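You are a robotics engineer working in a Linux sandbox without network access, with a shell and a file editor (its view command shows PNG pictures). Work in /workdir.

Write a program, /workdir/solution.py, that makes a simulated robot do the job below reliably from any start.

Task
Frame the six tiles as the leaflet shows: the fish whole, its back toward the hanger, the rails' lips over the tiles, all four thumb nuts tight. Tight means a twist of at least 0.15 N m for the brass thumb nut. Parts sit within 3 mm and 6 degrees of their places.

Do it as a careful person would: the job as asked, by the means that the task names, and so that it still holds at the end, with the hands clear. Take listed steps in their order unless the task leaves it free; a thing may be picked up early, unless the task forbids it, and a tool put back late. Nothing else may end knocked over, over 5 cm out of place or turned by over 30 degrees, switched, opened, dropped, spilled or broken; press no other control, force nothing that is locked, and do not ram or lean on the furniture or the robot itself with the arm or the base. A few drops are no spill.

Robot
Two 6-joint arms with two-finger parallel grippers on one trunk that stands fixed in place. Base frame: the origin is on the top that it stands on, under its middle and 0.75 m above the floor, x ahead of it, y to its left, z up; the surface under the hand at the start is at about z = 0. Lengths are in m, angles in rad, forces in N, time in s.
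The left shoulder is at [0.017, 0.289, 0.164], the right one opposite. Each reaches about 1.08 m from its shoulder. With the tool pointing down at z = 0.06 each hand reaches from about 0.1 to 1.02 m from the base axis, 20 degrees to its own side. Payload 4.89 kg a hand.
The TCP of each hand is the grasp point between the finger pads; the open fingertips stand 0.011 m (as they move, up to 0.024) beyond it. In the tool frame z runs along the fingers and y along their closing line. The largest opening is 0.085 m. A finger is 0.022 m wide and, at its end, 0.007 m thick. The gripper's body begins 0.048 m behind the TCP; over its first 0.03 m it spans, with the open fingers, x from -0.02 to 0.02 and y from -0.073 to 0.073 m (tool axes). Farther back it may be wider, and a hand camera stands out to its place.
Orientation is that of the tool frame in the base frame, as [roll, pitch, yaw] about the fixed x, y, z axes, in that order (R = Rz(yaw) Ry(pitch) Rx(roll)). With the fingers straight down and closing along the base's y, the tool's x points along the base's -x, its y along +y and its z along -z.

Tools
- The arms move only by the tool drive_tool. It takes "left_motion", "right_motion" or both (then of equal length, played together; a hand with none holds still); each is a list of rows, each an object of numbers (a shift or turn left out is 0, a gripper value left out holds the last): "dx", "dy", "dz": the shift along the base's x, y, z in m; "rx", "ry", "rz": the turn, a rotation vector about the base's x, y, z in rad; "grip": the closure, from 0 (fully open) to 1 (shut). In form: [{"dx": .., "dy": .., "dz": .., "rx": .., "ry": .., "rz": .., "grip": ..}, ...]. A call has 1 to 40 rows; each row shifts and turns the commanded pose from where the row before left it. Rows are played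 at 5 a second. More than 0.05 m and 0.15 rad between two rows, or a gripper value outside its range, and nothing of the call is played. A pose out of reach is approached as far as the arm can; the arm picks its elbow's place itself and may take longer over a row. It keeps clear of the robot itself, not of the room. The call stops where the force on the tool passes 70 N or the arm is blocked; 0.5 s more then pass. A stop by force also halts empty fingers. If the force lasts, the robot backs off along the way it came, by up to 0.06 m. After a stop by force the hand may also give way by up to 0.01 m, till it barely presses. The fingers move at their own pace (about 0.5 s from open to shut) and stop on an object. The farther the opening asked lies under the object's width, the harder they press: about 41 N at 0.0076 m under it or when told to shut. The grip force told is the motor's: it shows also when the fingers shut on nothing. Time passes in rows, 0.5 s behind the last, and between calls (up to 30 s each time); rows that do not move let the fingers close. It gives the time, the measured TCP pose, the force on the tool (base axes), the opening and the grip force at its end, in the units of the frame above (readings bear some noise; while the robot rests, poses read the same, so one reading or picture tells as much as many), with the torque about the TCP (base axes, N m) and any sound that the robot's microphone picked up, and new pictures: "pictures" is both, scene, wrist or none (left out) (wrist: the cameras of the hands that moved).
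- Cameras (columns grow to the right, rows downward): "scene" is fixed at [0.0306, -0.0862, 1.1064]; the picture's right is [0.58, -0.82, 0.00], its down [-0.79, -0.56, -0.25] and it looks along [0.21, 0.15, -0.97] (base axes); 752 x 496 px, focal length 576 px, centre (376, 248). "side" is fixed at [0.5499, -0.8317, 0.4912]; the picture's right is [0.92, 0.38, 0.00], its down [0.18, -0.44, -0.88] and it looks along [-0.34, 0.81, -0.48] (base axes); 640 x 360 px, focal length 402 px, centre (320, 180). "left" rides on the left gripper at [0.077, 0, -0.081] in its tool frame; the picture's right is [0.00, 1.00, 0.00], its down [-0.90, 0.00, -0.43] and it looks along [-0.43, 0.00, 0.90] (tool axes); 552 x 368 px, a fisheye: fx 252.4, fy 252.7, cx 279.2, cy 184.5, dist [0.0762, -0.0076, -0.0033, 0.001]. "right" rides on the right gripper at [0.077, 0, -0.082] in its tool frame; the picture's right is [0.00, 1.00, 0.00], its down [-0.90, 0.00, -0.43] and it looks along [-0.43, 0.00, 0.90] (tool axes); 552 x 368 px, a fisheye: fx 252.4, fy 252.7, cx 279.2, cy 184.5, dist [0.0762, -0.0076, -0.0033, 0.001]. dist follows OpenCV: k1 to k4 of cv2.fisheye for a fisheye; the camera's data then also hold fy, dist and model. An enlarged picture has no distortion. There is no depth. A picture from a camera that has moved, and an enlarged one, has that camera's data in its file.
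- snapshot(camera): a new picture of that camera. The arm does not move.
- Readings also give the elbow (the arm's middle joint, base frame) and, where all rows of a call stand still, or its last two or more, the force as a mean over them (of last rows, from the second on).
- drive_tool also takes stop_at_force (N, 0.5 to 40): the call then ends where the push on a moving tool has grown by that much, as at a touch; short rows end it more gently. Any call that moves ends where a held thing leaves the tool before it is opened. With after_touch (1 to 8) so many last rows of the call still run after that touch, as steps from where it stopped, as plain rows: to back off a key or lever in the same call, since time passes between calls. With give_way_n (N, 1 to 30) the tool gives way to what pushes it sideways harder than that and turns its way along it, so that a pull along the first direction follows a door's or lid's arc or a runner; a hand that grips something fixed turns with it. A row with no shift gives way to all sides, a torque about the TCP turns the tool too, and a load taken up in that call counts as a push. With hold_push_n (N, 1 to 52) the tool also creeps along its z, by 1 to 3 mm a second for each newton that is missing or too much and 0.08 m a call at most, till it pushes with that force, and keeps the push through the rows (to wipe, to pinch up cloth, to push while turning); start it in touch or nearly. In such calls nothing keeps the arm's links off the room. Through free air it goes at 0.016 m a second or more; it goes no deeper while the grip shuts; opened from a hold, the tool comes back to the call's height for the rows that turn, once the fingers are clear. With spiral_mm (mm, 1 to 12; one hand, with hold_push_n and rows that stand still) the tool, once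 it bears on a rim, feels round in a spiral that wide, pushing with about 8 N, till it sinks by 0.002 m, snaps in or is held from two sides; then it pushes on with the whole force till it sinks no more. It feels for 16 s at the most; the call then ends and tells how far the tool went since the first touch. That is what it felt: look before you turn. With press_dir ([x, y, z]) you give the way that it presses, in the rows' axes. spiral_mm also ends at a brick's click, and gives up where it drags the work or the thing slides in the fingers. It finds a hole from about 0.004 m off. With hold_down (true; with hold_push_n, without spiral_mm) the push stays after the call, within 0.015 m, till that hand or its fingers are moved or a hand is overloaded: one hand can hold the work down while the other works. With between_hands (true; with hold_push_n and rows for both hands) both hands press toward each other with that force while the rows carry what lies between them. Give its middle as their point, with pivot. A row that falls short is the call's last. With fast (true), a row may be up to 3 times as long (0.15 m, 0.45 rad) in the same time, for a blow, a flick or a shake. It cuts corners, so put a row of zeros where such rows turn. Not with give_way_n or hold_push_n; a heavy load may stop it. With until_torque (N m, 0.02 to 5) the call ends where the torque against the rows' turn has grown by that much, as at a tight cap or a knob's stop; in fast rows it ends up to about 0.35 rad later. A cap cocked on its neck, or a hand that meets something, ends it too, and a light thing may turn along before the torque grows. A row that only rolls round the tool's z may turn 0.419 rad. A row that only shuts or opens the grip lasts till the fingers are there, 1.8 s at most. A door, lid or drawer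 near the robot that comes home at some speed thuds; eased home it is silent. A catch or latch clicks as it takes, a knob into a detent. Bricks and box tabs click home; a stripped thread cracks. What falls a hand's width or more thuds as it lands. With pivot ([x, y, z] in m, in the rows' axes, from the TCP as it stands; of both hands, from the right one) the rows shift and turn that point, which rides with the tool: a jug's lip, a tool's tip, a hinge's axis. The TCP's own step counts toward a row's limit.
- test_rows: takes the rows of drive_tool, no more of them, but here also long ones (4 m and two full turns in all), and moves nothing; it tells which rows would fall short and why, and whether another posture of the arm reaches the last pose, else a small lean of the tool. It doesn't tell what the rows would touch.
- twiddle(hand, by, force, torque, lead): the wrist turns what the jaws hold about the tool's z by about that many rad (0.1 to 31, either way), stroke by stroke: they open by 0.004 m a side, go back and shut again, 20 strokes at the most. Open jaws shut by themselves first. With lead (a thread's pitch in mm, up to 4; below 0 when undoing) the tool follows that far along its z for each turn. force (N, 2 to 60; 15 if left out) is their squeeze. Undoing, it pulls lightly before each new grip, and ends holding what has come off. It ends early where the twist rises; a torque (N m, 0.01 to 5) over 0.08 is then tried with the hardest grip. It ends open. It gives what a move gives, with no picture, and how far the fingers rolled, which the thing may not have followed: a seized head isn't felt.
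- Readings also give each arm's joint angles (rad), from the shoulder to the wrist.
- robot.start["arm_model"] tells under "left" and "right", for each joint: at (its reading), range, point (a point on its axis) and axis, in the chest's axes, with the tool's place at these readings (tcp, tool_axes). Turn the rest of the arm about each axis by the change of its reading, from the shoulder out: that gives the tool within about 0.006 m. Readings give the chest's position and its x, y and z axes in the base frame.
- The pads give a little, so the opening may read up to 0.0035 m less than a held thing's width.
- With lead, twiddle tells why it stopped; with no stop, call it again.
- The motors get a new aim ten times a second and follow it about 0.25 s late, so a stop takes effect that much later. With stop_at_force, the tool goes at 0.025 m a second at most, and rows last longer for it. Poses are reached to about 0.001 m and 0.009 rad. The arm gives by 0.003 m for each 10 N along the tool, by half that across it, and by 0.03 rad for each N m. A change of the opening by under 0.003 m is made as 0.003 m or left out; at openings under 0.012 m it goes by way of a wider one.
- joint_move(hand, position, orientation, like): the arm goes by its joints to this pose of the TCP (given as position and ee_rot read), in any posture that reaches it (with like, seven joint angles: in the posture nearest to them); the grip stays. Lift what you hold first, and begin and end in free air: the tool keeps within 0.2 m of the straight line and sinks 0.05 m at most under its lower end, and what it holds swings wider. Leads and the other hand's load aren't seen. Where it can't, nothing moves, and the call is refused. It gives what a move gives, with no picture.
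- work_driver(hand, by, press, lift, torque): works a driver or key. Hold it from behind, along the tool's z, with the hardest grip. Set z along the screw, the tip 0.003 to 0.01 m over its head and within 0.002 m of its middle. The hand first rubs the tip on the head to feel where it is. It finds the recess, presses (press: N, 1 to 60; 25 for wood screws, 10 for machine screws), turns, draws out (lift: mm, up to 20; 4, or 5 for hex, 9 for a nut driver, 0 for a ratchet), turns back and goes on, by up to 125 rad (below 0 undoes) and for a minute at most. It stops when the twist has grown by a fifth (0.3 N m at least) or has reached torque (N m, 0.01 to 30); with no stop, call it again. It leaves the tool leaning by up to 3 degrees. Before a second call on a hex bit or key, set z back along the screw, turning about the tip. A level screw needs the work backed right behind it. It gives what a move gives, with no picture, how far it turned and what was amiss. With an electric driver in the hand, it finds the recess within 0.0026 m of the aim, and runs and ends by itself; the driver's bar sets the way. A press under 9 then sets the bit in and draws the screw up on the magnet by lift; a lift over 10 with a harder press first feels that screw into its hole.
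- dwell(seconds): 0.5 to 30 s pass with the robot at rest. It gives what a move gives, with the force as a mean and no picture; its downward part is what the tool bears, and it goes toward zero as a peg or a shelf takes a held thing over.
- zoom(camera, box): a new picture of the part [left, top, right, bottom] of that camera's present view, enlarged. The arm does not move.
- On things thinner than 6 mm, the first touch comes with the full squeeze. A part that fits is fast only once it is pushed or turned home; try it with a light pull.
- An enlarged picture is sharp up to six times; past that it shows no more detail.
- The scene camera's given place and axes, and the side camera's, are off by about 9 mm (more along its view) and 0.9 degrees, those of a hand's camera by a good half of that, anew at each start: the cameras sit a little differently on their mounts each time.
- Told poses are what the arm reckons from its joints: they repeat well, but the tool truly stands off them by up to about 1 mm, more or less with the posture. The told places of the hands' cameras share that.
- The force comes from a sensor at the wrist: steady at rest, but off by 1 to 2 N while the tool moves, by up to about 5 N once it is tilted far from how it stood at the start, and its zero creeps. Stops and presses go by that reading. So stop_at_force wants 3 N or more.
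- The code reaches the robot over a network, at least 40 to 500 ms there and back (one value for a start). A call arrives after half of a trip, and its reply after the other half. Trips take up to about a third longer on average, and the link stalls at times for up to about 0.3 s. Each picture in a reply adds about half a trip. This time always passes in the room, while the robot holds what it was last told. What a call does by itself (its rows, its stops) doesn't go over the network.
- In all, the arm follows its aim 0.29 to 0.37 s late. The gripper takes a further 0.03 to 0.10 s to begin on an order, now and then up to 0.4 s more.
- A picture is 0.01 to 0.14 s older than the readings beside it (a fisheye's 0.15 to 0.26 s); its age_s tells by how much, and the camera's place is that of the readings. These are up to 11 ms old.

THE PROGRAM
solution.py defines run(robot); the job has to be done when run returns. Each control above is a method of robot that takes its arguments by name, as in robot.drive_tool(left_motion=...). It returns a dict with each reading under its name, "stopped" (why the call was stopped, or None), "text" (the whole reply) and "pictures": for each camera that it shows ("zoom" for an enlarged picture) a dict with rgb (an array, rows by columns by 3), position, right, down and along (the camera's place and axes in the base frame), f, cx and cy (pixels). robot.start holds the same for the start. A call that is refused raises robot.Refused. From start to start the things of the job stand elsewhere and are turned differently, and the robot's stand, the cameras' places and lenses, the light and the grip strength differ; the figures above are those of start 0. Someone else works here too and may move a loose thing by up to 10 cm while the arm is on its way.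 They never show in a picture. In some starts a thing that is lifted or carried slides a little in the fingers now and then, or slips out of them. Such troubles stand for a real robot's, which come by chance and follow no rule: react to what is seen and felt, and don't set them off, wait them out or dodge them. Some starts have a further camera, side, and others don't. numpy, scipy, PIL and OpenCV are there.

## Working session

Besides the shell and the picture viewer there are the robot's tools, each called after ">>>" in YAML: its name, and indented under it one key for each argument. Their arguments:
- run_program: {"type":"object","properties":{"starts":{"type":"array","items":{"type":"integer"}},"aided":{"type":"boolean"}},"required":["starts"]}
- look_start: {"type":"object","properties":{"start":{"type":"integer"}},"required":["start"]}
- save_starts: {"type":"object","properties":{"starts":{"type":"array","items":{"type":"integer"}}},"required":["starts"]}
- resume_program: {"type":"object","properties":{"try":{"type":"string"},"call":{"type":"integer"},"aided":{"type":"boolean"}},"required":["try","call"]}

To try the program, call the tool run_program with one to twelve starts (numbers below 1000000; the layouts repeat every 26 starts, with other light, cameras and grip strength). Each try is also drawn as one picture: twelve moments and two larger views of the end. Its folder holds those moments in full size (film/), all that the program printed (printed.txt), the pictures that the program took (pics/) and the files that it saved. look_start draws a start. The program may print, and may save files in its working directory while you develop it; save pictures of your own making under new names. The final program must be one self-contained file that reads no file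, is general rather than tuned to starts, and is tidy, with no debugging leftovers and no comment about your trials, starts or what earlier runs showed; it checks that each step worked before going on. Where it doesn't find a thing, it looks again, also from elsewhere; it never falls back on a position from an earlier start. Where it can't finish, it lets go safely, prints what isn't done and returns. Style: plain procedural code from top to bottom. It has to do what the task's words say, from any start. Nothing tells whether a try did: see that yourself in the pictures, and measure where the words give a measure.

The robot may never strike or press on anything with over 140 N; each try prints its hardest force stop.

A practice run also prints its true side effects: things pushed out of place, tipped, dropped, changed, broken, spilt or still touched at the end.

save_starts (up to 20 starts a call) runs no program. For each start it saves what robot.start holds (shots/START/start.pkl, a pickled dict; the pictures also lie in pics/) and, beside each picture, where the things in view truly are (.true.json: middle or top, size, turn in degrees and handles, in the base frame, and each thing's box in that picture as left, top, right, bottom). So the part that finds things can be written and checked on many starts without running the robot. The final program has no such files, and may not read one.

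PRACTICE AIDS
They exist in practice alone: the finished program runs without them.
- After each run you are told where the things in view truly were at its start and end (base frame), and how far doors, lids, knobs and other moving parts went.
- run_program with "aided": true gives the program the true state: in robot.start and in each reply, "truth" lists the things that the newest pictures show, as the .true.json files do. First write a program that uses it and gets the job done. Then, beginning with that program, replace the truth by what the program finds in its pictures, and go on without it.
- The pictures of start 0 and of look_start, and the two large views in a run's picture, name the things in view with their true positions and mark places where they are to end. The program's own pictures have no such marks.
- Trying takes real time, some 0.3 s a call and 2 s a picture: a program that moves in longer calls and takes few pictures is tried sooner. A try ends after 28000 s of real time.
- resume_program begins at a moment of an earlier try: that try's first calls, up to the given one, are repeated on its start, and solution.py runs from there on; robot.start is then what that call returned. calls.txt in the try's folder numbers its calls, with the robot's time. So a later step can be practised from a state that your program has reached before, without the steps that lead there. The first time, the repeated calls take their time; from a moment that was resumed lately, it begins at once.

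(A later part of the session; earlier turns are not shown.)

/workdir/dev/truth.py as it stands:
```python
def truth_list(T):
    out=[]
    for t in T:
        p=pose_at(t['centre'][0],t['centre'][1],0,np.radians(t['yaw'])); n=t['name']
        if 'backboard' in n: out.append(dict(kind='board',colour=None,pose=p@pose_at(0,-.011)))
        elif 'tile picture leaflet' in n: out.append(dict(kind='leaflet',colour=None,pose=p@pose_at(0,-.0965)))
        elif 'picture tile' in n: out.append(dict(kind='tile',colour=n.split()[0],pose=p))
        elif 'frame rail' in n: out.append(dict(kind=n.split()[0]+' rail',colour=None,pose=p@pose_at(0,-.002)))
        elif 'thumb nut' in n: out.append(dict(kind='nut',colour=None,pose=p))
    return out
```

>>> run_program:
  starts: [61,72,73,74,75,76,77,78,79,80,81,82]

```text
start 61: the program ran to its end; ended at 1426 s after 794 calls; force stops 0; side effects: none; picture: runs/044_start61/film.png
truly, at the start (base frame, m): picture backboard middle [0.348, -0.038, 0.019], turned -84.0 degrees; blue picture tile middle [0.57, 0.226, 0.005], turned -94.0 degrees; pink picture tile middle [0.193, 0.326, 0.005], turned 135.0 degrees; yellow picture tile middle [0.249, 0.12, 0.005], turned 98.0 degrees; green picture tile middle [0.403, 0.212, 0.005], turned -67.0 degrees; purple picture tile middle [0.21, 0.205, 0.005], turned -95.0 degrees; orange picture tile middle [0.361, 0.128, 0.005], turned 16.0 degrees; short frame rail middle [0.144, -0.241, 0.008], turned 21.0 degrees; long frame rail middle [0.137, 0.052, 0.008], turned -115.0 degrees; short frame rail middle [0.234, -0.39, 0.008], turned -171.0 degrees; long frame rail middle [0.359, -0.183, 0.008], turned -2.0 degrees; brass thumb nut middle [0.466, -0.303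, 0.007], turned -35.0 degrees; brass thumb nut middle [0.268, -0.45, 0.007], turned 133.0 degrees; brass thumb nut middle [0.388, -0.396, 0.007], turned 137.0 degrees; brass thumb nut middle [0.312, -0.314, 0.007], turned -39.0 degrees; tile picture leaflet middle [0.631, -0.029, 0.133], turned -91.0 degrees
truly, at the end (base frame, m): picture backboard middle [0.347, -0.043, 0.019], turned -83.0 degrees; blue picture tile middle [0.356, 0.009, 0.019], turned -83.0 degrees; pink picture tile middle [0.362, -0.042, 0.019], turned -83.0 degrees; yellow picture tile middle [0.367, -0.092, 0.019], turned -83.0 degrees; green picture tile middle [0.304, 0.003, 0.019], turned -83.0 degrees; purple picture tile middle [0.31, -0.048, 0.019], turned -83.0 degrees; orange picture tile middle [0.317, -0.099, 0.019], turned -83.0 degrees; short frame rail middle [0.347, -0.13, 0.022], turned 7.0 degrees; long frame rail middle [0.277, -0.052, 0.021], turned -83.0 degrees; short frame rail middle [0.326, 0.04, 0.022], turned -173.0 degrees; long frame rail middle [0.395, -0.038, 0.021], turned 97.0 degrees; brass thumb nut middle [0.387, 0.049, 0.036], turned -52.0 degrees; brass thumb nut middle [0.264, 0.035, 0.036], turned 143.0 degrees; brass thumb nut middle [0.408, -0.124, 0.036], turned 117.0 degrees; brass thumb nut middle [0.286, -0.139, 0.036], turned -80.0 degrees; steel spindle middle [0.233, 0.639, 0.041], turned 90.0 degrees
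The frame is finished.

start 72: the program ran to its end; ended at 1337 s after 723 calls; force stops 0; side effects: none; picture: runs/044_start72/film.png
truly, at the start (base frame, m): picture backboard middle [0.316, -0.03, 0.019], turned -90.0 degrees; blue picture tile middle [0.465, -0.027, 0.005], turned -150.0 degrees; pink picture tile middle [0.137, -0.084, 0.005], turned 145.0 degrees; yellow picture tile middle [0.259, 0.174, 0.005], turned 54.0 degrees; green picture tile middle [0.305, 0.265, 0.005], turned 46.0 degrees; purple picture tile middle [0.171, 0.067, 0.005], turned 57.0 degrees; orange picture tile middle [0.354, 0.176, 0.005], turned -31.0 degrees; short frame rail middle [0.338, -0.253, 0.008], turned 80.0 degrees; long frame rail middle [0.445, 0.188, 0.008], turned -94.0 degrees; short frame rail middle [0.101, -0.274, 0.008], turned -30.0 degrees; long frame rail middle [0.433, -0.18, 0.008], turned 90.0 degrees; brass thumb nut middle [0.31, -0.385, 0.007], turned 121.0 degrees; brass thumb nut middle [0.496, -0.324, 0.007], turned -20.0 degrees; brass thumb nut middle [0.458, -0.436, 0.007], turned 151.0 degrees; brass thumb nut middle [0.36, -0.373, 0.007], turned 163.0 degrees; unfired bud vase middle [0.58, -0.51, 0.038], turned -90.0 degrees
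truly, at the end (base frame, m): picture backboard middle [0.315, -0.031, 0.019], turned -91.0 degrees; blue picture tile middle [0.33, 0.019, 0.019], turned -91.0 degrees; pink picture tile middle [0.33, -0.031, 0.019], turned -91.0 degrees; yellow picture tile middle [0.329, -0.082, 0.019], turned -91.0 degrees; green picture tile middle [0.28, 0.019, 0.019], turned -91.0 degrees; purple picture tile middle [0.279, -0.031, 0.019], turned -90.0 degrees; orange picture tile middle [0.278, -0.082, 0.019], turned -90.0 degrees; short frame rail middle [0.304, -0.116, 0.022], turned -1.0 degrees; long frame rail middle [0.245, -0.03, 0.021], turned -91.0 degrees; short frame rail middle [0.306, 0.054, 0.022], turned 179.0 degrees; long frame rail middle [0.365, -0.032, 0.021], turned 89.0 degrees; brass thumb nut middle [0.244, 0.056, 0.036], turned 93.0 degrees; brass thumb nut middle [0.242, -0.118, 0.036], turned -55.0 degrees; brass thumb nut middle [0.367, 0.055, 0.036], turned 164.0 degrees; brass thumb nut middle [0.365, -0.119, 0.036], turned 131.0 degrees; steel spindle middle [0.233, 0.639, 0.041], turned 90.0 degrees
The frame is finished.

start 73: the program ran to its end; ended at 1108 s after 665 calls; force stops 0; side effects: none; picture: runs/044_start73/film.png
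truly, at the start (base frame, m): picture backboard middle [0.343, 0.028, 0.019], turned -173.0 degrees; blue picture tile middle [0.093, 0.152, 0.005], turned -95.0 degrees; pink picture tile middle [0.206, 0.258, 0.005], turned 160.0 degrees; yellow picture tile middle [0.295, 0.314, 0.005], turned -152.0 degrees; green picture tile middle [0.545, 0.23, 0.005], turned 169.0 degrees; purple picture tile middle [0.294, 0.395, 0.005], turned 128.0 degrees; orange picture tile middle [0.358, 0.218, 0.005], turned -13.0 degrees; short frame rail middle [0.231, -0.173, 0.008], turned -159.0 degrees; long frame rail middle [0.484, 0.027, 0.008], turned -89.0 degrees; short frame rail middle [0.059, -0.198, 0.008], turned 10.0 degrees; long frame rail middle [0.399, -0.183, 0.008], turned 76.0 degrees; brass thumb nut middle [0.286, -0.316, 0.007], turned -108.0 degrees; brass thumb nut middle [0.352, -0.344, 0.007], turned -131.0 degrees; brass thumb nut middle [0.281, -0.439, 0.007], turned 6.0 degrees; brass thumb nut middle [0.425, -0.348, 0.007], turned -107.0 degrees; tile picture leaflet middle [0.619, -0.03, 0.133], turned -90.0 degrees
truly, at the end (base frame, m): picture backboard middle [0.341, 0.027, 0.019], turned -173.0 degrees; blue picture tile middle [0.393, 0.019, 0.019], turned -173.0 degrees; pink picture tile middle [0.343, 0.012, 0.019], turned -172.0 degrees; yellow picture tile middle [0.292, 0.007, 0.019], turned -173.0 degrees; green picture tile middle [0.387, 0.069, 0.019], turned -173.0 degrees; purple picture tile middle [0.337, 0.063, 0.019], turned -173.0 degrees; orange picture tile middle [0.286, 0.057, 0.019], turned -173.0 degrees; short frame rail middle [0.255, 0.027, 0.022], turned -83.0 degrees; long frame rail middle [0.347, -0.022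, 0.021], turned 7.0 degrees; short frame rail middle [0.424, 0.049, 0.022], turned 98.0 degrees; long frame rail middle [0.332, 0.097, 0.021], turned -173.0 degrees; brass thumb nut middle [0.245, 0.088, 0.036], turned -139.0 degrees; brass thumb nut middle [0.261, -0.034, 0.036], turned -151.0 degrees; brass thumb nut middle [0.418, 0.11, 0.036], turned -9.0 degrees; brass thumb nut middle [0.434, -0.012, 0.036], turned -120.0 degrees; steel spindle middle [0.233, 0.639, 0.041], turned 90.0 degrees
The frame is finished.

start 74: the program ran to its end; ended at 1183 s after 644 calls; force stops 0; side effects: none; picture: runs/044_start74/film.png
truly, at the start (base frame, m): picture backboard middle [0.352, -0.1, 0.019], turned -80.0 degrees; blue picture tile middle [0.406, 0.206, 0.005], turned 42.0 degrees; pink picture tile middle [0.361, 0.318, 0.005], turned 160.0 degrees; yellow picture tile middle [0.261, 0.271, 0.005], turned 179.0 degrees; green picture tile middle [0.114, 0.022, 0.005], turned 176.0 degrees; purple picture tile middle [0.123, 0.166, 0.005], turned 75.0 degrees; orange picture tile middle [0.204, -0.026, 0.005], turned -175.0 degrees; short frame rail middle [0.191, -0.237, 0.008], turned -113.0 degrees; long frame rail middle [0.384, 0.097, 0.008], turned 27.0 degrees; short frame rail middle [0.29, -0.483, 0.008], turned -176.0 degrees; long frame rail middle [0.4, -0.315, 0.008], turned -4.0 degrees; brass thumb nut middle [0.148, -0.129, 0.007], turned -66.0 degrees; brass thumb nut middle [0.494, -0.243, 0.007], turned -141.0 degrees; brass thumb nut middle [0.42, -0.436, 0.007], turned -97.0 degrees; brass thumb nut middle [0.432, -0.247, 0.007], turned -90.0 degrees; tile picture leaflet middle [0.625, -0.053, 0.133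], turned -91.0 degrees
truly, at the end (base frame, m): picture backboard middle [0.352, -0.097, 0.019], turned -79.0 degrees; blue picture tile middle [0.356, -0.043, 0.019], turned -79.0 degrees; pink picture tile middle [0.366, -0.094, 0.019], turned -79.0 degrees; yellow picture tile middle [0.376, -0.144, 0.019], turned -79.0 degrees; green picture tile middle [0.305, -0.054, 0.019], turned -79.0 degrees; purple picture tile middle [0.316, -0.104, 0.019], turned -79.0 degrees; orange picture tile middle [0.326, -0.154, 0.019], turned -79.0 degrees; short frame rail middle [0.324, -0.016, 0.022], turned -169.0 degrees; long frame rail middle [0.4, -0.088, 0.021], turned 101.0 degrees; short frame rail middle [0.358, -0.182, 0.022], turned 11.0 degrees; long frame rail middle [0.282, -0.11, 0.021], turned -79.0 degrees; brass thumb nut middle [0.297, -0.196, 0.036], turned -110.0 degrees; brass thumb nut middle [0.385, -0.001, 0.036], turned -136.0 degrees; brass thumb nut middle [0.264, -0.025, 0.036], turned -101.0 degrees; brass thumb nut middle [0.418, -0.173, 0.036], turned -131.0 degrees; small turntable leaflet middle [0.428, 0.81, 0.133], turned -90.0 degrees
The frame is finished.

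start 75: the program ran to its end; ended at 1601 s after 808 calls; force stops 0; side effects: none; picture: runs/044_start75/film.png
truly, at the start (base frame, m): picture backboard middle [0.185, 0.038, 0.019], turned -65.0 degrees; blue picture tile middle [0.462, 0.224, 0.005], turned -134.0 degrees; pink picture tile middle [0.272, 0.234, 0.005], turned -10.0 degrees; yellow picture tile middle [0.159, 0.353, 0.005], turned -10.0 degrees; green picture tile middle [0.331, 0.334, 0.005], turned -124.0 degrees; purple picture tile middle [0.573, 0.264, 0.005], turned 99.0 degrees; orange picture tile middle [0.186, 0.251, 0.005], turned -108.0 degrees; short frame rail middle [0.308, -0.237, 0.008], turned -79.0 degrees; long frame rail middle [0.406, 0.089, 0.008], turned -128.0 degrees; short frame rail middle [0.237, -0.425, 0.008], turned 22.0 degrees; long frame rail middle [0.444, -0.169, 0.008], turned -109.0 degrees; brass thumb nut middle [0.259, -0.12, 0.007], turned 119.0 degrees; brass thumb nut middle [0.425, -0.348, 0.007], turned 1.0 degrees; brass thumb nut middle [0.355, -0.089, 0.007], turned -171.0 degrees; brass thumb nut middle [0.126, -0.226, 0.007], turned -91.0 degrees; tile picture leaflet middle [0.61, -0.038, 0.133], turned -92.0 degrees
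truly, at the end (base frame, m): picture backboard middle [0.222, 0.018, 0.019], turned -60.0 degrees; blue picture tile middle [0.209, 0.069, 0.019], turned -60.0 degrees; pink picture tile middle [0.234, 0.025, 0.019], turned -60.0 degrees; yellow picture tile middle [0.26, -0.019, 0.019], turned -61.0 degrees; green picture tile middle [0.166, 0.044, 0.019], turned -60.0 degrees; purple picture tile middle [0.19, -0.001, 0.019], turned -60.0 degrees; orange picture tile middle [0.215, -0.044, 0.019], turned -60.0 degrees; short frame rail middle [0.255, -0.062, 0.022], turned 30.0 degrees; long frame rail middle [0.265, 0.043, 0.021], turned 119.0 degrees; short frame rail middle [0.17, 0.087, 0.022], turned -150.0 degrees; long frame rail middle [0.161, -0.017, 0.021], turned -61.0 degrees; brass thumb nut middle [0.202, -0.094, 0.036], turned 78.0 degrees; brass thumb nut middle [0.116, 0.058, 0.036], turned 61.0 degrees; brass thumb nut middle [0.309, -0.033, 0.036], turned 148.0 degrees; brass thumb nut middle [0.223, 0.119, 0.036], turned -90.0 degrees; plaster mould leaflet middle [0.409, -0.87, 0.133], turned -90.0 degrees
The frame is finished.

start 76: the program ran to its end; ended at 1141 s after 645 calls; force stops 0; side effects: none; picture: runs/044_start76/film.png
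truly, at the start (base frame, m): picture backboard middle [0.239, 0.061, 0.019], turned 160.0 degrees; blue picture tile middle [0.215, 0.528, 0.005], turned -154.0 degrees; pink picture tile middle [0.243, 0.431, 0.005], turned 82.0 degrees; yellow picture tile middle [0.41, 0.308, 0.005], turned -21.0 degrees; green picture tile middle [0.333, 0.27, 0.005], turned -105.0 degrees; purple picture tile middle [0.228, 0.304, 0.005], turned 139.0 degrees; orange picture tile middle [0.327, 0.493, 0.005], turned -157.0 degrees; short frame rail middle [0.293, -0.08, 0.008], turned 1.0 degrees; long frame rail middle [0.443, -0.064, 0.008], turned -90.0 degrees; short frame rail middle [0.368, -0.296, 0.008], turned 83.0 degrees; long frame rail middle [0.187, -0.282, 0.008], turned -87.0 degrees; brass thumb nut middle [0.236, -0.372, 0.007], turned -100.0 degrees; brass thumb nut middle [0.296, -0.135, 0.007], turned 87.0 degrees; brass thumb nut middle [0.316, -0.214, 0.007], turned -9.0 degrees; brass thumb nut middle [0.375, -0.171, 0.007], turned 176.0 degrees; tile picture leaflet middle [0.585, 0.045, 0.133], turned -86.0 degrees
truly, at the end (base frame, m): picture backboard middle [0.24, 0.062, 0.019], turned 160.0 degrees; blue picture tile middle [0.283, 0.031, 0.019], turned 160.0 degrees; pink picture tile middle [0.235, 0.048, 0.019], turned 161.0 degrees; yellow picture tile middle [0.186, 0.065, 0.019], turned 161.0 degrees; green picture tile middle [0.3, 0.079, 0.019], turned 160.0 degrees; purple picture tile middle [0.252, 0.096, 0.019], turned 160.0 degrees; orange picture tile middle [0.204, 0.114, 0.019], turned 161.0 degrees; short frame rail middle [0.324, 0.044, 0.022], turned 71.0 degrees; long frame rail middle [0.223, 0.016, 0.021], turned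 -19.0 degrees; short frame rail middle [0.163, 0.1, 0.022], turned -110.0 degrees; long frame rail middle [0.264, 0.129, 0.021], turned 160.0 degrees; brass thumb nut middle [0.14, 0.043, 0.036], turned -138.0 degrees; brass thumb nut middle [0.305, -0.015, 0.036], turned 44.0 degrees; brass thumb nut middle [0.182, 0.16, 0.036], turned -28.0 degrees; brass thumb nut middle [0.346, 0.101, 0.036], turned 133.0 degrees; plaster mould leaflet middle [0.409, -0.82, 0.133], turned -90.0 degrees
The frame is finished.

start 77: the program ran to its end; ended at 1885 s after 761 calls; force stops 0; side effects: none; picture: runs/044_start77/film.png
truly, at the start (base frame, m): picture backboard middle [0.233, 0.049, 0.019], turned 162.0 degrees; blue picture tile middle [0.064, 0.115, 0.005], turned 45.0 degrees; pink picture tile middle [0.347, 0.499, 0.005], turned 13.0 degrees; yellow picture tile middle [0.34, 0.216, 0.005], turned -71.0 degrees; green picture tile middle [0.547, 0.328, 0.005], turned -33.0 degrees; purple picture tile middle [0.244, 0.347, 0.005], turned -50.0 degrees; orange picture tile middle [0.461, 0.371, 0.005], turned -22.0 degrees; short frame rail middle [0.378, -0.098, 0.008], turned 0.0 degrees; long frame rail middle [0.439, 0.159, 0.008], turned -94.0 degrees; short frame rail middle [0.127, -0.223, 0.008], turned 73.0 degrees; long frame rail middle [0.32, -0.148, 0.008], turned -179.0 degrees; brass thumb nut middle [0.341, -0.318, 0.007], turned 47.0 degrees; brass thumb nut middle [0.42, -0.303, 0.007], turned 63.0 degrees; brass thumb nut middle [0.28, -0.225, 0.007], turned 113.0 degrees; brass thumb nut middle [0.348, -0.247, 0.007], turned 53.0 degrees; tile picture leaflet middle [0.6, 0.008, 0.133], turned -86.0 degrees
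truly, at the end (base frame, m): picture backboard middle [0.235, 0.051, 0.019], turned 162.0 degrees; blue picture tile middle [0.278, 0.022, 0.019], turned 162.0 degrees; pink picture tile middle [0.231, 0.037, 0.019], turned 162.0 degrees; yellow picture tile middle [0.182, 0.054, 0.019], turned 162.0 degrees; green picture tile middle [0.294, 0.07, 0.019], turned 162.0 degrees; purple picture tile middle [0.246, 0.086, 0.019], turned 162.0 degrees; orange picture tile middle [0.198, 0.101, 0.019], turned 162.0 degrees; short frame rail middle [0.319, 0.035, 0.022], turned 72.0 degrees; long frame rail middle [0.257, 0.119, 0.021], turned 162.0 degrees; short frame rail middle [0.157, 0.088, 0.022], turned -108.0 degrees; long frame rail middle [0.22, 0.005, 0.021], turned -18.0 degrees; brass thumb nut middle [0.174, 0.147, 0.036], turned 32.0 degrees; brass thumb nut middle [0.136, 0.03, 0.036], turned 38.0 degrees; brass thumb nut middle [0.302, -0.024, 0.036], turned -169.0 degrees; brass thumb nut middle [0.34, 0.093, 0.036], turned 55.0 degrees; plaster mould leaflet middle [0.409, -0.82, 0.133], turned -90.0 degrees
The frame is finished.

start 78: the program ran to its end; ended at 1508 s after 767 calls; force stops 0; side effects: none; picture: runs/044_start78/film.png
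truly, at the start (base frame, m): picture backboard middle [0.309, -0.123, 0.019], turned 92.0 degrees; blue picture tile middle [0.491, 0.342, 0.005], turned 95.0 degrees; pink picture tile middle [0.076, 0.071, 0.005], turned -81.0 degrees; yellow picture tile middle [0.086, 0.283, 0.005], turned -94.0 degrees; green picture tile middle [0.29, 0.096, 0.005], turned 52.0 degrees; purple picture tile middle [0.375, 0.311, 0.005], turned -148.0 degrees; orange picture tile middle [0.291, 0.395, 0.005], turned -176.0 degrees; short frame rail middle [0.177, -0.137, 0.008], turned -101.0 degrees; long frame rail middle [0.435, 0.101, 0.008], turned 134.0 degrees; short frame rail middle [0.321, -0.344, 0.008], turned -85.0 degrees; long frame rail middle [0.442, -0.276, 0.008], turned 81.0 degrees; brass thumb nut middle [0.375, -0.269, 0.007], turned -59.0 degrees; brass thumb nut middle [0.176, -0.339, 0.007], turned -29.0 degrees; brass thumb nut middle [0.184, -0.418, 0.007], turned 28.0 degrees; brass thumb nut middle [0.345, -0.445, 0.007], turned -2.0 degrees; tile picture leaflet middle [0.628, 0.006, 0.133], turned -90.0 degrees
truly, at the end (base frame, m): picture backboard middle [0.31, -0.124, 0.019], turned 90.0 degrees; blue picture tile middle [0.296, -0.175, 0.019], turned 90.0 degrees; pink picture tile middle [0.296, -0.124, 0.019], turned 90.0 degrees; yellow picture tile middle [0.296, -0.073, 0.019], turned 90.0 degrees; green picture tile middle [0.346, -0.175, 0.019], turned 90.0 degrees; purple picture tile middle [0.346, -0.125, 0.019], turned 90.0 degrees; orange picture tile middle [0.347, -0.074, 0.019], turned 90.0 degrees; short frame rail middle [0.321, -0.039, 0.022], turned 180.0 degrees; long frame rail middle [0.381, -0.124, 0.021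], turned 90.0 degrees; short frame rail middle [0.321, -0.209, 0.022], turned 0.0 degrees; long frame rail middle [0.262, -0.124, 0.021], turned -90.0 degrees; brass thumb nut middle [0.383, -0.211, 0.036], turned -111.0 degrees; brass thumb nut middle [0.259, -0.037, 0.036], turned -16.0 degrees; brass thumb nut middle [0.383, -0.037, 0.036], turned 107.0 degrees; brass thumb nut middle [0.26, -0.211, 0.036], turned -53.0 degrees; steel spindle middle [0.233, 0.639, 0.041], turned 90.0 degrees
The frame is finished.

start 79: the program ran to its end; ended at 1834 s after 842 calls; force stops 0; side effects: none; picture: runs/044_start79/film.png
truly, at the start (base frame, m): picture backboard middle [0.301, 0.058, 0.019], turned -90.0 degrees; blue picture tile middle [0.279, 0.28, 0.005], turned 92.0 degrees; pink picture tile middle [0.277, 0.4, 0.005], turned 23.0 degrees; yellow picture tile middle [0.272, 0.508, 0.005], turned 177.0 degrees; green picture tile middle [0.162, 0.26, 0.005], turned -5.0 degrees; purple picture tile middle [0.301, 0.208, 0.005], turned 91.0 degrees; orange picture tile middle [0.366, 0.307, 0.005], turned -48.0 degrees; short frame rail middle [0.318, -0.113, 0.008], turned 162.0 degrees; long frame rail middle [0.459, 0.15, 0.008], turned -91.0 degrees; short frame rail middle [0.406, -0.268, 0.008], turned 107.0 degrees; long frame rail middle [0.433, -0.08, 0.008], turned 90.0 degrees; brass thumb nut middle [0.245, -0.209, 0.007], turned -4.0 degrees; brass thumb nut middle [0.13, -0.164, 0.007], turned 30.0 degrees; brass thumb nut middle [0.49, -0.002, 0.007], turned 49.0 degrees; brass thumb nut middle [0.185, -0.172, 0.007], turned 21.0 degrees; tile picture leaflet middle [0.628, 0.09, 0.133], turned -89.0 degrees
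truly, at the end (base frame, m): picture backboard middle [0.306, 0.059, 0.019], turned -91.0 degrees; blue picture tile middle [0.321, 0.112, 0.019], turned -90.0 degrees; pink picture tile middle [0.321, 0.06, 0.019], turned -90.0 degrees; yellow picture tile middle [0.321, 0.009, 0.019], turned -91.0 degrees; green picture tile middle [0.27, 0.111, 0.019], turned -91.0 degrees; purple picture tile middle [0.27, 0.06, 0.019], turned -91.0 degrees; orange picture tile middle [0.269, 0.009, 0.019], turned -91.0 degrees; short frame rail middle [0.296, 0.145, 0.022], turned 180.0 degrees; long frame rail middle [0.236, 0.06, 0.021], turned -91.0 degrees; short frame rail middle [0.294, -0.026, 0.022], turned -1.0 degrees; long frame rail middle [0.355, 0.059, 0.021], turned 89.0 degrees; brass thumb nut middle [0.235, 0.148, 0.036], turned -13.0 degrees; brass thumb nut middle [0.358, 0.146, 0.036], turned 71.0 degrees; brass thumb nut middle [0.356, -0.028, 0.036], turned 14.0 degrees; brass thumb nut middle [0.232, -0.027, 0.036], turned -8.0 degrees; plaster mould leaflet middle [0.409, -0.82, 0.133], turned -90.0 degrees
The frame is finished.

start 80: the program ran to its end; ended at 1114 s after 642 calls; force stops 0; side effects: none; picture: runs/044_start80/film.png
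truly, at the start (base frame, m): picture backboard middle [0.234, -0.012, 0.019], turned -178.0 degrees; blue picture tile middle [0.268, 0.237, 0.005], turned -103.0 degrees; pink picture tile middle [0.178, 0.163, 0.005], turned 42.0 degrees; yellow picture tile middle [0.1, 0.265, 0.005], turned -66.0 degrees; green picture tile middle [0.448, 0.271, 0.005], turned -13.0 degrees; purple picture tile middle [0.337, 0.163, 0.005], turned -85.0 degrees; orange picture tile middle [0.257, 0.327, 0.005], turned -172.0 degrees; short frame rail middle [0.075, -0.219, 0.008], turned 168.0 degrees; long frame rail middle [0.454, 0.047, 0.008], turned -67.0 degrees; short frame rail middle [0.375, -0.298, 0.008], turned 178.0 degrees; long frame rail middle [0.411, -0.194, 0.008], turned -17.0 degrees; brass thumb nut middle [0.288, -0.374, 0.007], turned -95.0 degrees; brass thumb nut middle [0.192, -0.167, 0.007], turned -110.0 degrees; brass thumb nut middle [0.374, -0.1, 0.007], turned -146.0 degrees; brass thumb nut middle [0.373, -0.422, 0.007], turned 84.0 degrees; tile picture leaflet middle [0.619, -0.03, 0.133], turned -90.0 degrees
truly, at the end (base frame, m): picture backboard middle [0.273, -0.021, 0.019], turned -171.0 degrees; blue picture tile middle [0.325, -0.028, 0.019], turned -171.0 degrees; pink picture tile middle [0.275, -0.035, 0.019], turned -171.0 degrees; yellow picture tile middle [0.224, -0.044, 0.019], turned -171.0 degrees; green picture tile middle [0.317, 0.023, 0.019], turned -171.0 degrees; purple picture tile middle [0.267, 0.014, 0.019], turned -171.0 degrees; orange picture tile middle [0.217, 0.007, 0.019], turned -171.0 degrees; short frame rail middle [0.187, -0.024, 0.022], turned -81.0 degrees; long frame rail middle [0.262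, 0.049, 0.021], turned -171.0 degrees; short frame rail middle [0.356, 0.003, 0.022], turned 99.0 degrees; long frame rail middle [0.281, -0.07, 0.021], turned 9.0 degrees; brass thumb nut middle [0.175, 0.037, 0.036], turned -93.0 degrees; brass thumb nut middle [0.194, -0.085, 0.036], turned -145.0 degrees; brass thumb nut middle [0.367, -0.058, 0.036], turned -153.0 degrees; brass thumb nut middle [0.348, 0.064, 0.036], turned 70.0 degrees; small turntable leaflet middle [0.429, 0.86, 0.133], turned -90.0 degrees
The frame is finished.

start 81: the program ran to its end; ended at 1183 s after 674 calls; force stops 0; side effects: none; picture: runs/044_start81/film.png
truly, at the start (base frame, m): picture backboard middle [0.23, 0.011, 0.019], turned -148.0 degrees; blue picture tile middle [0.318, 0.308, 0.005], turned -101.0 degrees; pink picture tile middle [0.354, 0.414, 0.005], turned 175.0 degrees; yellow picture tile middle [0.268, 0.388, 0.005], turned -98.0 degrees; green picture tile middle [0.502, 0.33, 0.005], turned -158.0 degrees; purple picture tile middle [0.286, 0.182, 0.005], turned -80.0 degrees; orange picture tile middle [0.146, 0.275, 0.005], turned 134.0 degrees; short frame rail middle [0.4, -0.192, 0.008], turned 98.0 degrees; long frame rail middle [0.417, 0.158, 0.008], turned -90.0 degrees; short frame rail middle [0.162, -0.196, 0.008], turned 167.0 degrees; long frame rail middle [0.464, -0.059, 0.008], turned -83.0 degrees; brass thumb nut middle [0.412, -0.426, 0.007], turned -92.0 degrees; brass thumb nut middle [0.212, -0.306, 0.007], turned 52.0 degrees; brass thumb nut middle [0.521, -0.249, 0.007], turned -146.0 degrees; brass thumb nut middle [0.404, -0.323, 0.007], turned 40.0 degrees; tile picture leaflet middle [0.617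, 0.013, 0.133], turned -93.0 degrees
truly, at the end (base frame, m): picture backboard middle [0.226, 0.009, 0.019], turned -148.0 degrees; blue picture tile middle [0.276, 0.024, 0.019], turned -148.0 degrees; pink picture tile middle [0.233, -0.003, 0.019], turned -148.0 degrees; yellow picture tile middle [0.19, -0.031, 0.019], turned -148.0 degrees; green picture tile middle [0.25, 0.066, 0.019], turned -148.0 degrees; purple picture tile middle [0.206, 0.04, 0.019], turned -148.0 degrees; orange picture tile middle [0.163, 0.012, 0.019], turned -148.0 degrees; short frame rail middle [0.292, 0.064, 0.022], turned 122.0 degrees; long frame rail middle [0.252, -0.034, 0.021], turned 32.0 degrees; short frame rail middle [0.147, -0.027, 0.022], turned -58.0 degrees; long frame rail middle [0.188, 0.068, 0.021], turned -148.0 degrees; brass thumb nut middle [0.113, 0.024, 0.036], turned -123.0 degrees; brass thumb nut middle [0.179, -0.081, 0.036], turned 5.0 degrees; brass thumb nut middle [0.261, 0.116, 0.036], turned -180.0 degrees; brass thumb nut middle [0.326, 0.012, 0.036], turned 51.0 degrees; steel spindle middle [0.233, 0.689, 0.041], turned 90.0 degrees
The frame is finished.

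start 82: the program ran to its end; ended at 1490 s after 841 calls; force stops 0; side effects: none; picture: runs/044_start82/film.png
truly, at the start (base frame, m): picture backboard middle [0.266, 0.02, 0.019], turned -90.0 degrees; blue picture tile middle [0.019, 0.213, 0.005], turned 136.0 degrees; pink picture tile middle [0.089, 0.054, 0.005], turned -165.0 degrees; yellow picture tile middle [0.329, 0.255, 0.005], turned 156.0 degrees; green picture tile middle [0.249, 0.434, 0.005], turned 44.0 degrees; purple picture tile middle [0.19, 0.269, 0.005], turned 58.0 degrees; orange picture tile middle [0.464, 0.299, 0.005], turned -150.0 degrees; short frame rail middle [-0.015, -0.192, 0.008], turned -64.0 degrees; long frame rail middle [0.291, 0.161, 0.008], turned 177.0 degrees; short frame rail middle [0.119, -0.129, 0.008], turned 0.0 degrees; long frame rail middle [0.413, -0.045, 0.008], turned 108.0 degrees; brass thumb nut middle [0.133, -0.03, 0.007], turned 109.0 degrees; brass thumb nut middle [0.196, -0.384, 0.007], turned -162.0 degrees; brass thumb nut middle [0.27, -0.352, 0.007], turned -158.0 degrees; brass thumb nut middle [0.311, -0.245, 0.007], turned 63.0 degrees; tile picture leaflet middle [0.576, -0.002, 0.133], turned -89.0 degrees
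truly, at the end (base frame, m): picture backboard middle [0.264, 0.016, 0.019], turned -90.0 degrees; blue picture tile middle [0.279, 0.067, 0.019], turned -90.0 degrees; pink picture tile middle [0.279, 0.016, 0.019], turned -90.0 degrees; yellow picture tile middle [0.279, -0.034, 0.019], turned -90.0 degrees; green picture tile middle [0.228, 0.067, 0.019], turned -90.0 degrees; purple picture tile middle [0.228, 0.016, 0.019], turned -90.0 degrees; orange picture tile middle [0.229, -0.035, 0.019], turned -90.0 degrees; short frame rail middle [0.254, 0.101, 0.022], turned 180.0 degrees; long frame rail middle [0.314, 0.016, 0.021], turned 90.0 degrees; short frame rail middle [0.254, -0.07, 0.022], turned 0.0 degrees; long frame rail middle [0.194, 0.016, 0.021], turned -90.0 degrees; brass thumb nut middle [0.192, -0.072, 0.036], turned 87.0 degrees; brass thumb nut middle [0.191, 0.103, 0.036], turned 147.0 degrees; brass thumb nut middle [0.315, 0.103, 0.036], turned 172.0 degrees; brass thumb nut middle [0.315, -0.071, 0.036], turned 29.0 degrees; plaster mould leaflet middle [0.359, -0.87, 0.133], turned -90.0 degrees
The frame is finished.
```

```bash
cd /workdir; for r in runs/044_*; do echo "== $r $(grep -c DROPPED $r/log.txt) drops"; grep -E "STOP|SOUND|DROPPED|GIVE|caught|drag|shove|tow" $r/log.txt | cut -c1-170; grep " tight " $r/log.txt | cut -c1-150; done
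```

```text
== runs/044_start61 2 drops
 362 STOP stopped in row 5 (left hand): the held thing left the tool; the commanded pose is now the measured one
 362 DROPPED tile [0.237, 0.138, 0.085, -0.03, 0.004, 0.009]
 509 STOP stopped in row 12 (left hand): the held thing left the tool; the commanded pose is now the measured one
 509 DROPPED short rail [0.325, -0.138, 0.086, -2.997, -0.004, 0.004]
 949 tight [0.12, 0.1, 0.19, 0.25] -0.02
1093 tight [0.21, 0.24] -0.04
1236 tight [0.2, 0.21, 0.16, 0.13, 0.06, 0.16, 0.27] -0.03
1413 tight [0.15, 0.11, 0.06, 0.08, 0.2, 0.29] 0
== runs/044_start72 0 drops
 875 tight [0.12, 0.06, 0.19, 0.27] 0.03
1023 tight [0.2, 0.16, 0.11, 0.05, 0.19, 0.27] 0.01
1166 tight [0.28] 0
1322 tight [0.27] -0.01
== runs/044_start73 0 drops
 671 tight [0.08, 0.21, 0.23, 0.27] 0.02
 801 tight [0.14, 0.2, 0.24] 0.01
 941 tight [0.15, 0.2, 0.25] -0.02
1096 tight [0.14, 0.21, 0.31] 0
== runs/044_start74 0 drops
 749 tight [0.06, 0.1, 0.11, 0.19, 0.16, 0.22, 0.13, 0.08, 0.16, 0.26] 0
 883 tight [0.32] -0.02
1025 tight [0.19, 0.18, 0.14, 0.12, 0.22, 0.31] 0
1175 tight [0.1, 0.1, 0.13, 0.15, 0.21, 0.2, 0.3] 0
== runs/044_start75 3 drops
 191 towed [31.0, 25.8, 0.0, 0.0, 0.0, 3.2]
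 206 STOP stopped in row 5 (left hand): the held thing left the tool; the commanded pose is now the measured one
 206 DROPPED tile [0.256, 0.15, 0.085, -0.542, 0.003, 0.006]
 294 STOP stopped in row 2 (left hand): the held thing left the tool; the commanded pose is now the measured one
 294 DROPPED tile [0.461, 0.223, 0.084, -2.339, -0.005, -0.002]
 603 STOP stopped in row 20 (left hand): the held thing left the tool; the commanded pose is now the measured one
 603 DROPPED tile [0.25, 0.203, 0.085, 0.111, 0.007, 0.004]
1061 tight [0.25] 0.02
1206 tight [0.12, 0.08, 0.13, 0.22, 0.24] 0.02
1356 tight [0.11, 0.08, 0.1, 0.16, 0.25] 0.03
1589 tight [0.22, 0.23, 0.16, 0.18, 0.14, 0.11, 0.07, 0.11, 0.24] -0.02
== runs/044_start76 0 drops
 682 tight [0.14, 0.08, 0.19, 0.3] -0.02
 821 tight [0.17, 0.12, 0.07, 0.09, 0.19, 0.23, 0.3] 0
 964 tight [0.06, 0.17, 0.21, 0.26] -0.02
1126 tight [0.1, 0.07, 0.1, 0.17, 0.22, 0.22, 0.28] -0.01
== runs/044_start77 1 drops
 571 STOP stopped in row 2 (left hand): the held thing left the tool; the commanded pose is now the measured one
 571 DROPPED long rail [0.32, -0.149, 0.085, 0.006, -0.002, -0.004]
1032 tight [0.14, 0.22, 0.19, 0.2, 0.14, 0.11, 0.09, 0.06, 0.15, 0.24] 0.01
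1257 tight [0.06, 0.12, 0.21, 0.21, 0.16, 0.14, 0.13, 0.08, 0.06, 0.1, 0.19, 0.07, 0.06, 0.15, 0.2] 0.02
1492 tight [0.12, 0.1, 0.02, 0.15, 0.27] 0.02
1874 tight [0.13, 0.1, 0.04, 0.13, 0.21, 0.24] -0.03
== runs/044_start78 3 drops
 311 STOP stopped in row 3 (right hand): the held thing left the tool; the commanded pose is now the measured one
 313 DROPPED tile [0.29, -0.071, 0.053, -1.531, 0.002, 0.004]
 559 STOP stopped in row 7 (right hand): the held thing left the tool; the commanded pose is now the measured one
 559 DROPPED tile [0.306, 0.227, 0.084, -0.337, -0.0, -0.002]
 603 STOP stopped in row 2 (right hand): the held thing left the tool; the commanded pose is now the measured one
 603 DROPPED tile [0.301, 0.254, 0.085, -0.222, -0.009, 0.006]
 961 tight [0.13, 0.26] 0.01
1110 tight [0.15, 0.09, 0.09, 0.2, 0.25] 0.03
1308 tight [0.23, 0.2, 0.13, 0.06, 0.15, 0.24] -0.01
1494 tight [0.2, 0.23, 0.3] -0.04
== runs/044_start79 1 drops
 766 STOP stopped in row 6 (right hand): the held thing left the tool; the commanded pose is now the measured one
 766 DROPPED long rail [0.375, 0.119, 0.085, 1.559, 0.002, 0.0]
1588 STOP stopped in row 6 (left hand): the held thing left the tool; the commanded pose is now the measured one
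1166 tight [0.08, 0.09, 0.19, 0.24] -0.03
1376 tight [0.08, 0.1, 0.19, 0.24] -0.02
1611 tight [0.01, 0.18, 0.21, 0.22, 0.17, 0.13, 0.11, 0.08, 0.09, 0.18] -0.02
1823 tight [0.17, 0.26] -0.05
== runs/044_start80 0 drops
 150 towed [-35.0, 11.4, 0.0, 0.0, 0.0, 3.6]
 671 tight [0.17, 0.12, 0.06, 0.09, 0.22, 0.28] 0.01
 803 tight [0.17, 0.13, 0.07, 0.12, 0.24] -0.01
 946 tight [0.23, 0.25] 0.01
1101 tight [0.28] -0.01
== runs/044_start81 0 drops
 666 tight [0.09, 0.13, 0.17, 0.18, 0.24] 0.02
 807 tight [0.33] 0.04
 940 tight [0.35] 0.01
1173 tight [0.24] 0.05
== runs/044_start82 2 drops
 224 STOP stopped in row 29 (right hand): the held thing left the tool; the commanded pose is now the measured one
 224 DROPPED tile [0.25, 0.09, 0.085, -1.102, 0.005, -0.008]
 566 STOP stopped in row 14 (left hand): the held thing left the tool; the commanded pose is now the measured one
 566 DROPPED tile [0.314, 0.097, 0.085, 1.166, -0.005, -0.002]
 984 tight [0.25] 0.01
1150 tight [0.11, 0.16, 0.22, 0.21, 0.25] 0.02
1304 tight [0.13, 0.23, 0.19, 0.31] -0.01
1475 tight [0.08, 0.07, 0.11, 0.07, 0.19, 0.19, 0.12, 0.11, 0.22, 0.26] 0
```

```bash
cd /workdir; sed -n '/^def seat_nut/,/^def measure_slot/p' src/80_handle.py; awk '$1>=1376 && $1<=1620' runs/044_start79/log.txt | cut -c1-170; awk '$1>=1492' runs/044_start77/log.txt | cut -c1-170
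```

```text
def seat_nut(hand, goal):
    """Feels a nut on to its stud: it is on when it sinks deeper than it does at a touch beside its hole."""
    def touch(x, y):
        above = goal + spot_at(*pose_of(goal)[:3, :3] @ [x, y, 12 * MM])
        move(hand, at_height(spot_of(hand), above[2]))
        settle(hand, above)
        z = lower(hand, goal[2] + 2 * MM, 3)
        note("touch", x * 1000, y * 1000, (z - goal[2]) * 1000)
        return z

    on_tip = touch(0, 4 * MM)
    return any(holds(hand, GRIPS["nut"][1]) and on_tip - touch(*1.4 * dither) > 1.5 * MM for dither in DITHERS)


def bring_down(hand, slot, load):
    """Lowers the load into its slot, measuring anew and aiming aside when it catches. Tells whether it sits."""
    kind, target = slot["kind"], slot["pose"] @ slot["offset"]
    for dither in np.zeros((2, 2)) if kind == "nut" else 0.8 * DITHERS:
        goal = line_up(hand, kind, load, target @ pose_at(*dither))
        if goal is None or not holds(hand, GRIPS[kind][1]):
            return False
        if kind == "tile":
            sits = seat_tile(hand, goal, slot["offset"][:2, 3])
        else:
            sits = seat_nut(hand, goal) if kind == "nut" else seat_rail(hand, goal, -(cell["board"] @ target)[:3, 1])
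        if sits or not holds(hand, GRIPS[kind][1]):
            return sits
        move(hand, at_height(spot_of(hand), goal[2] + HOVER[kind]))
    return False


def grip_anew(hand, start, z, gap):
    """Lets go of the nut, turns back to the stroke's start and grips again at this height."""
    back = on_grid(np.array([*start[:2], z, *start[3:]]) - spot_of(hand))
    count = max(1, int(np.ceil(abs(back[3]) / 0.4)))
    play(hand, [{"grip": closure(0.031)}] + [{"rz": back[3] / count}] * count
         + [row_of([*back[:2] * (np.abs(back[:2]) > 1.5 * MM), min(0.0, back[2])], [0, 0, 0]), {"grip": closure(gap)}])


def run_down(hand, stroke):
    """Runs a nut down its stud in quick strokes with a light grip. Tells whether it came to bear."""
    start, total, count = spot_of(hand), 0.0, int(np.ceil(stroke / 0.4))
    lowest = FRAME_TOP + grips("nut")[0][2, 3] - 1.5 * MM
    play(hand, [{"dz": -MM}])
    for _ in range(int(LONGEST_RUN / stroke) + 1):
        bears = "torque grew" in (play(hand, [{"rz": -stroke / count}] * count, until_torque=0.15) or "")
        total += start[3] - spot_of(hand)[3]
        grip_anew(hand, start, max(lowest, start[2] - total / (2 * np.pi) * THREAD_PITCH), 0 if bears else 0.021)
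        if bears or not holds(hand, GRIPS["nut"][1]) or gap_of(hand) < 0.0215:
            break
    note("run down", total, bears, (spot_of(hand) - start) * 1000)
    return bears


def tighten(hand, stroke, unloaded):
    """Turns a nut on in small steps with the hardest grip, reading the torque after each. Tells whether it is tight."""
    start, torques = spot_of(hand), []
    for _ in range(3):
        for _ in range(int(min(stroke, 0.8) / TIGHTENING_STEP)):
            play(hand, [{"rz": -TIGHTENING_STEP}])
            torques.append(cell["reading"][hand + "_moment"][2] - unloaded)
            if torques[-1] > AMPLY_TIGHT or sum(torque > TIGHT for torque in torques) == 4:
                note("tight", np.array(torques), unloaded)
                return True
        grip_anew(hand, start, start[2], 0)
    note("not tight", np.array(torques), unloaded)
    return False


def measure_slot(hand, slot):
1376 tight [0.08, 0.1, 0.19, 0.24] -0.02
1379 board moved [-0.2, 0.8, 0.4, 0.2, 0.2, 0.1]
1379 board [295.2, 59.0, 0.4, 0.2, -0.0, -90.2] 0.764 0.357 [0.207, 0.003, 0.014]
1379 slot thumb nut 1 [0.2, 0.2, -1.2, -0.5, 0.5, 0.0] 0.673
1379 STATE 703 thumb nut 1 real 759
1379 plan thumb nut 2 left [0.246, -0.208, 0.029, -1.047, -0.0, 0.0] [0.234, 0.146, 0.058, -0.876, -0.0, 0.0] 1 2.44
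1384 confirm nut None 0.972 [-0.8, -2.2, -0.0, 0.0, 0.0, 0.0]
1392 close on left [-0.343, -0.457, -0.004, 3.605, 3.0, 1.593] 0.0239 19.4
1399 load [-0.2, -0.7, -0.2, -0.1, -0.1, -0.0] 0.886 [0.886, 0.886, 0.793, 0.718, 0.849]
1399 board moved [0.2, 0.7, -0.9, -0.1, -0.0, 0.2]
1399 board [296.2, 58.9, -1.0, -0.1, 0.0, -89.8] 0.908 0.643 [-0.085, 0.321, -0.104]
1399 stud fit [-0.4, 0.2, -0.0, -0.0, -0.0, 0.0] 1
1408 touch 0 4 7.01
1412 touch 0 0 5.01
1588 STOP stopped in row 6 (left hand): the held thing left the tool; the commanded pose is now the measured one
1600 run down 41.7 True [-0.8, 0.1, -6.9, 14.0, -1.0, -5.185]
1611 tight [0.01, 0.18, 0.21, 0.22, 0.17, 0.13, 0.11, 0.08, 0.09, 0.18] -0.02
1615 board moved [0.3, -0.8, 0.1, 0.2, -0.1, -0.7]
1615 board [295.1, 58.6, 0.2, 0.1, -0.3, -90.3] 0.979 0.956 [-0.026, -0.304, 0.073]
1615 slot thumb nut 2 [-0.2, 0.6, -0.6, -0.1, 1.0, 0.0] 0.877
1615 STATE 778 thumb nut 1 real 926
1615 plan thumb nut 4 left [0.131, -0.163, 0.029, -1.396, -0.0, 0.0] [0.357, 0.145, 0.058, -0.53, -0.0, 0.0] 1 2.44
1620 confirm nut None 0.971 [0.0, -1.9, 0.1, 0.0, 0.0, -0.0]
1492 tight [0.12, 0.1, 0.02, 0.15, 0.27] 0.02
1495 board moved [0.1, -0.2, 0.7, -0.0, 0.0, -0.1]
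1495 board [238.5, 62.5, 0.7, -0.0, -0.0, 162.1] 0.951 1 [-0.0, -0.016, -0.001]
1495 slot thumb nut 3 [-0.2, 0.4, -1.0, -1.1, -0.5, 0.0] 0.91
1495 STATE 657 thumb nut 1 real 862
1495 plan thumb nut 1 right [0.42, -0.304, 0.029, -0.0, -0.0, 0.0] [0.137, 0.031, 0.058, 0.735, -0.0, 0.0] 1 1.22
1511 confirm nut None 0.97 [-0.5, 0.5, 0.1, 0.0, -0.0, -0.0]
1518 close on right [-0.318, 0.417, 0.796, -1.593, -4.0, -0.407] 0.0239 17.6
1527 load [0.1, -0.6, -0.4, -0.0, 0.5, 0.0] 0.867 [0.867, 0.867, 0.755, 0.669, 0.846]
1527 board moved [-0.2, 0.4, 0.2, 0.0, 0.2, -0.3]
1527 board [238.9, 62.2, 0.1, -0.3, 0.0, 162.1] 0.874 0.944 [-0.242, -0.182, -0.082]
1527 stud fit [-0.3, -0.3, 0.0, -0.0, -0.0, 0.0] 1
1535 touch 0 4 8.2
1539 touch 0 0 5.8
1867 run down 42.4 True [-0.3, -1.0, -6.6, 12.0, 2.0, 0.0]
1874 tight [0.13, 0.1, 0.04, 0.13, 0.21, 0.24] -0.03
1878 board moved [0.5, 0.5, -0.1, -0.1, 0.0, -0.0]
1878 board [238.2, 61.9, -0.1, -0.0, -0.1, 162.0] 0.977 1 [0.106, -0.0, -0.009]
1878 slot thumb nut 1 [-0.5, 0.3, -0.4, 0.7, -0.4, 0.0] 0.885
```

```bash
cd /workdir; awk '$2>=1585 && $2<=1617' runs/044_start79/calls.txt; sed -n '/^def call/,/^def hand_pose/p;/^def closure/,/^def settle/p' src/40_motion.py; cat dev/resume.sh; ls tmp/*undo* tmp/*tight* 2>/dev/null
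```

```text
760 1585.2 s drive_tool
761 1587.7 s drive_tool
762 1595.8 s drive_tool
763 1597.3 s drive_tool
764 1599.9 s drive_tool
765 1601.0 s drive_tool
766 1602.1 s drive_tool
767 1603.1 s drive_tool
768 1604.2 s drive_tool
769 1605.3 s drive_tool
770 1606.3 s drive_tool
771 1607.4 s drive_tool
772 1608.5 s drive_tool
773 1609.5 s drive_tool
774 1610.6 s drive_tool
775 1612.5 s drive_tool
776 1613.6 s drive_tool
777 1614.8 s dwell
778 1615.0 s zoom
def call(name, **arguments):
    reply = getattr(cell["robot"], name)(**arguments)
    cell["moving"] = name == "drive_tool"
    if "left_position" in reply:
        cell["reading"] = reply
    return reply


def hand_pose(hand):
def closure(gap):
    return float(np.clip(1 - gap / FULL_GAP, 0, 1))


def on_grid(step):
    """The arm's aim moves in whole steps, so a move made of whole steps ends nearest to where it should."""
    return np.round(np.asarray(step) / AIM_STEP) * AIM_STEP


def turn_between(start, end):
    return Rotation.from_matrix(end[:3, :3] @ start[:3, :3].T).as_rotvec()


def spots_apart(a, b):
    return float(np.abs((a - b) * SPOT_SCALE).max())


def row_of(shift, turn):
    return dict(zip(("dx", "dy", "dz", "rx", "ry", "rz"), map(float, [*shift, *turn])))


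def rows_along(start, spots, pace):
    rows, here = [], np.array(start, float)
    for spot in spots:
        step = on_grid(spot - here)
        turn = np.hypot(abs(step[3]) + abs(step[5]), step[4])
        count = int(np.ceil(max(np.linalg.norm(step[:3]) / pace, turn / TURNING_PACE)))
        for _ in range(count):
            rows.append(row_of(step[:3] / count, turn_between(pose_of(here), pose_of(here + step / count))))
            here += step / count
    return rows


def play(hand, rows, **options):
    """Plays any number of rows. Gives the reason if they were stopped."""
    for first in range(0, len(rows), 40):
        reply = call("drive_tool", **{hand + "_motion": rows[first:first + 40]}, **options)
        if reply["stopped"]:
            return reply["stopped"]
    return None


def move(hand, *spots, gap=None, pace=FREE_PACE, **options):
    rows = rows_along(spot_of(hand), spots, pace) or [{}]
    if gap is not None:
        rows[0]["grip"] = closure(gap)
    return play(hand, rows, **options)


def set_gap(hand, gap):
    play(hand, [{"grip": closure(gap)}])


def settle(hand, spot):
#!/bin/bash
# usage: resume.sh run call [extra files]   builds a solution that goes on from a dumped state
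cd /workdir; python3 - "$1" "$2" <<'P' > tmp/state.py
import sys,base64,zlib
b=base64.b64encode(zlib.compress(open(f'runs/{sys.argv[1]}/state_{sys.argv[2]}.pkl','rb').read())).decode()
print(f'''
def begin(robot):
    import base64,zlib
    cell.clear(); cell.update(pickle.loads(zlib.decompress(base64.b64decode("{b}"))))
    for v in cell['lens'].values(): v['rgb']=np.zeros(v['size'],np.uint8)
    cell.setdefault('shaken',False); cell.setdefault('home',cell['board'][:2,3]); cell.update(robot=robot,reading=robot.start); NCALL[0]={sys.argv[2]}
    if 'left_position' not in robot.start: call('dwell',seconds=.5)
def get_bearings(): return True
def kit_complete(): return True
_search3=search
def search(found,near=None): return True if found is kit_complete else _search3(found,near)
''')
P
shift; shift; dev/build.sh dev/truth.py dev/log.py dev/rec.py tmp/state.py "$@"
```

```bash
cd /workdir; cat > solution.py <<'E'
import numpy as np
def run(robot):
    r=robot.dwell(seconds=.5); tcp=np.array(r['left_position'])
    def nut(r):
        s=robot.snapshot(camera='left')
        T=[t for t in s['truth'] if 'nut' in t['name']]
        t=min(T,key=lambda t:np.linalg.norm(np.array(t['centre'][:2])-tcp[:2])) if T else None
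        return (np.round(np.array(t['centre'])*1000,2).tolist(),t['yaw']) if t else None
    print('start',r['left_moment'],nut(r))
    r=robot.drive_tool(left_motion=[{'grip':1-0.031/0.0852}]); print('open',r['left_moment'],nut(r))
    r=robot.drive_tool(left_motion=[{'grip':1}]); print('shut',r['left_moment'],r['left_finger_force'],nut(r))
    for i in range(22):
        r=robot.drive_tool(left_motion=[{'rz':np.radians(1.5)}])
        print(round(np.degrees(r['left_ee_rot'][2]),1),r['left_moment'][2],r['left_finger_gap'],nut(r))
E
```

```text
(no output)
```

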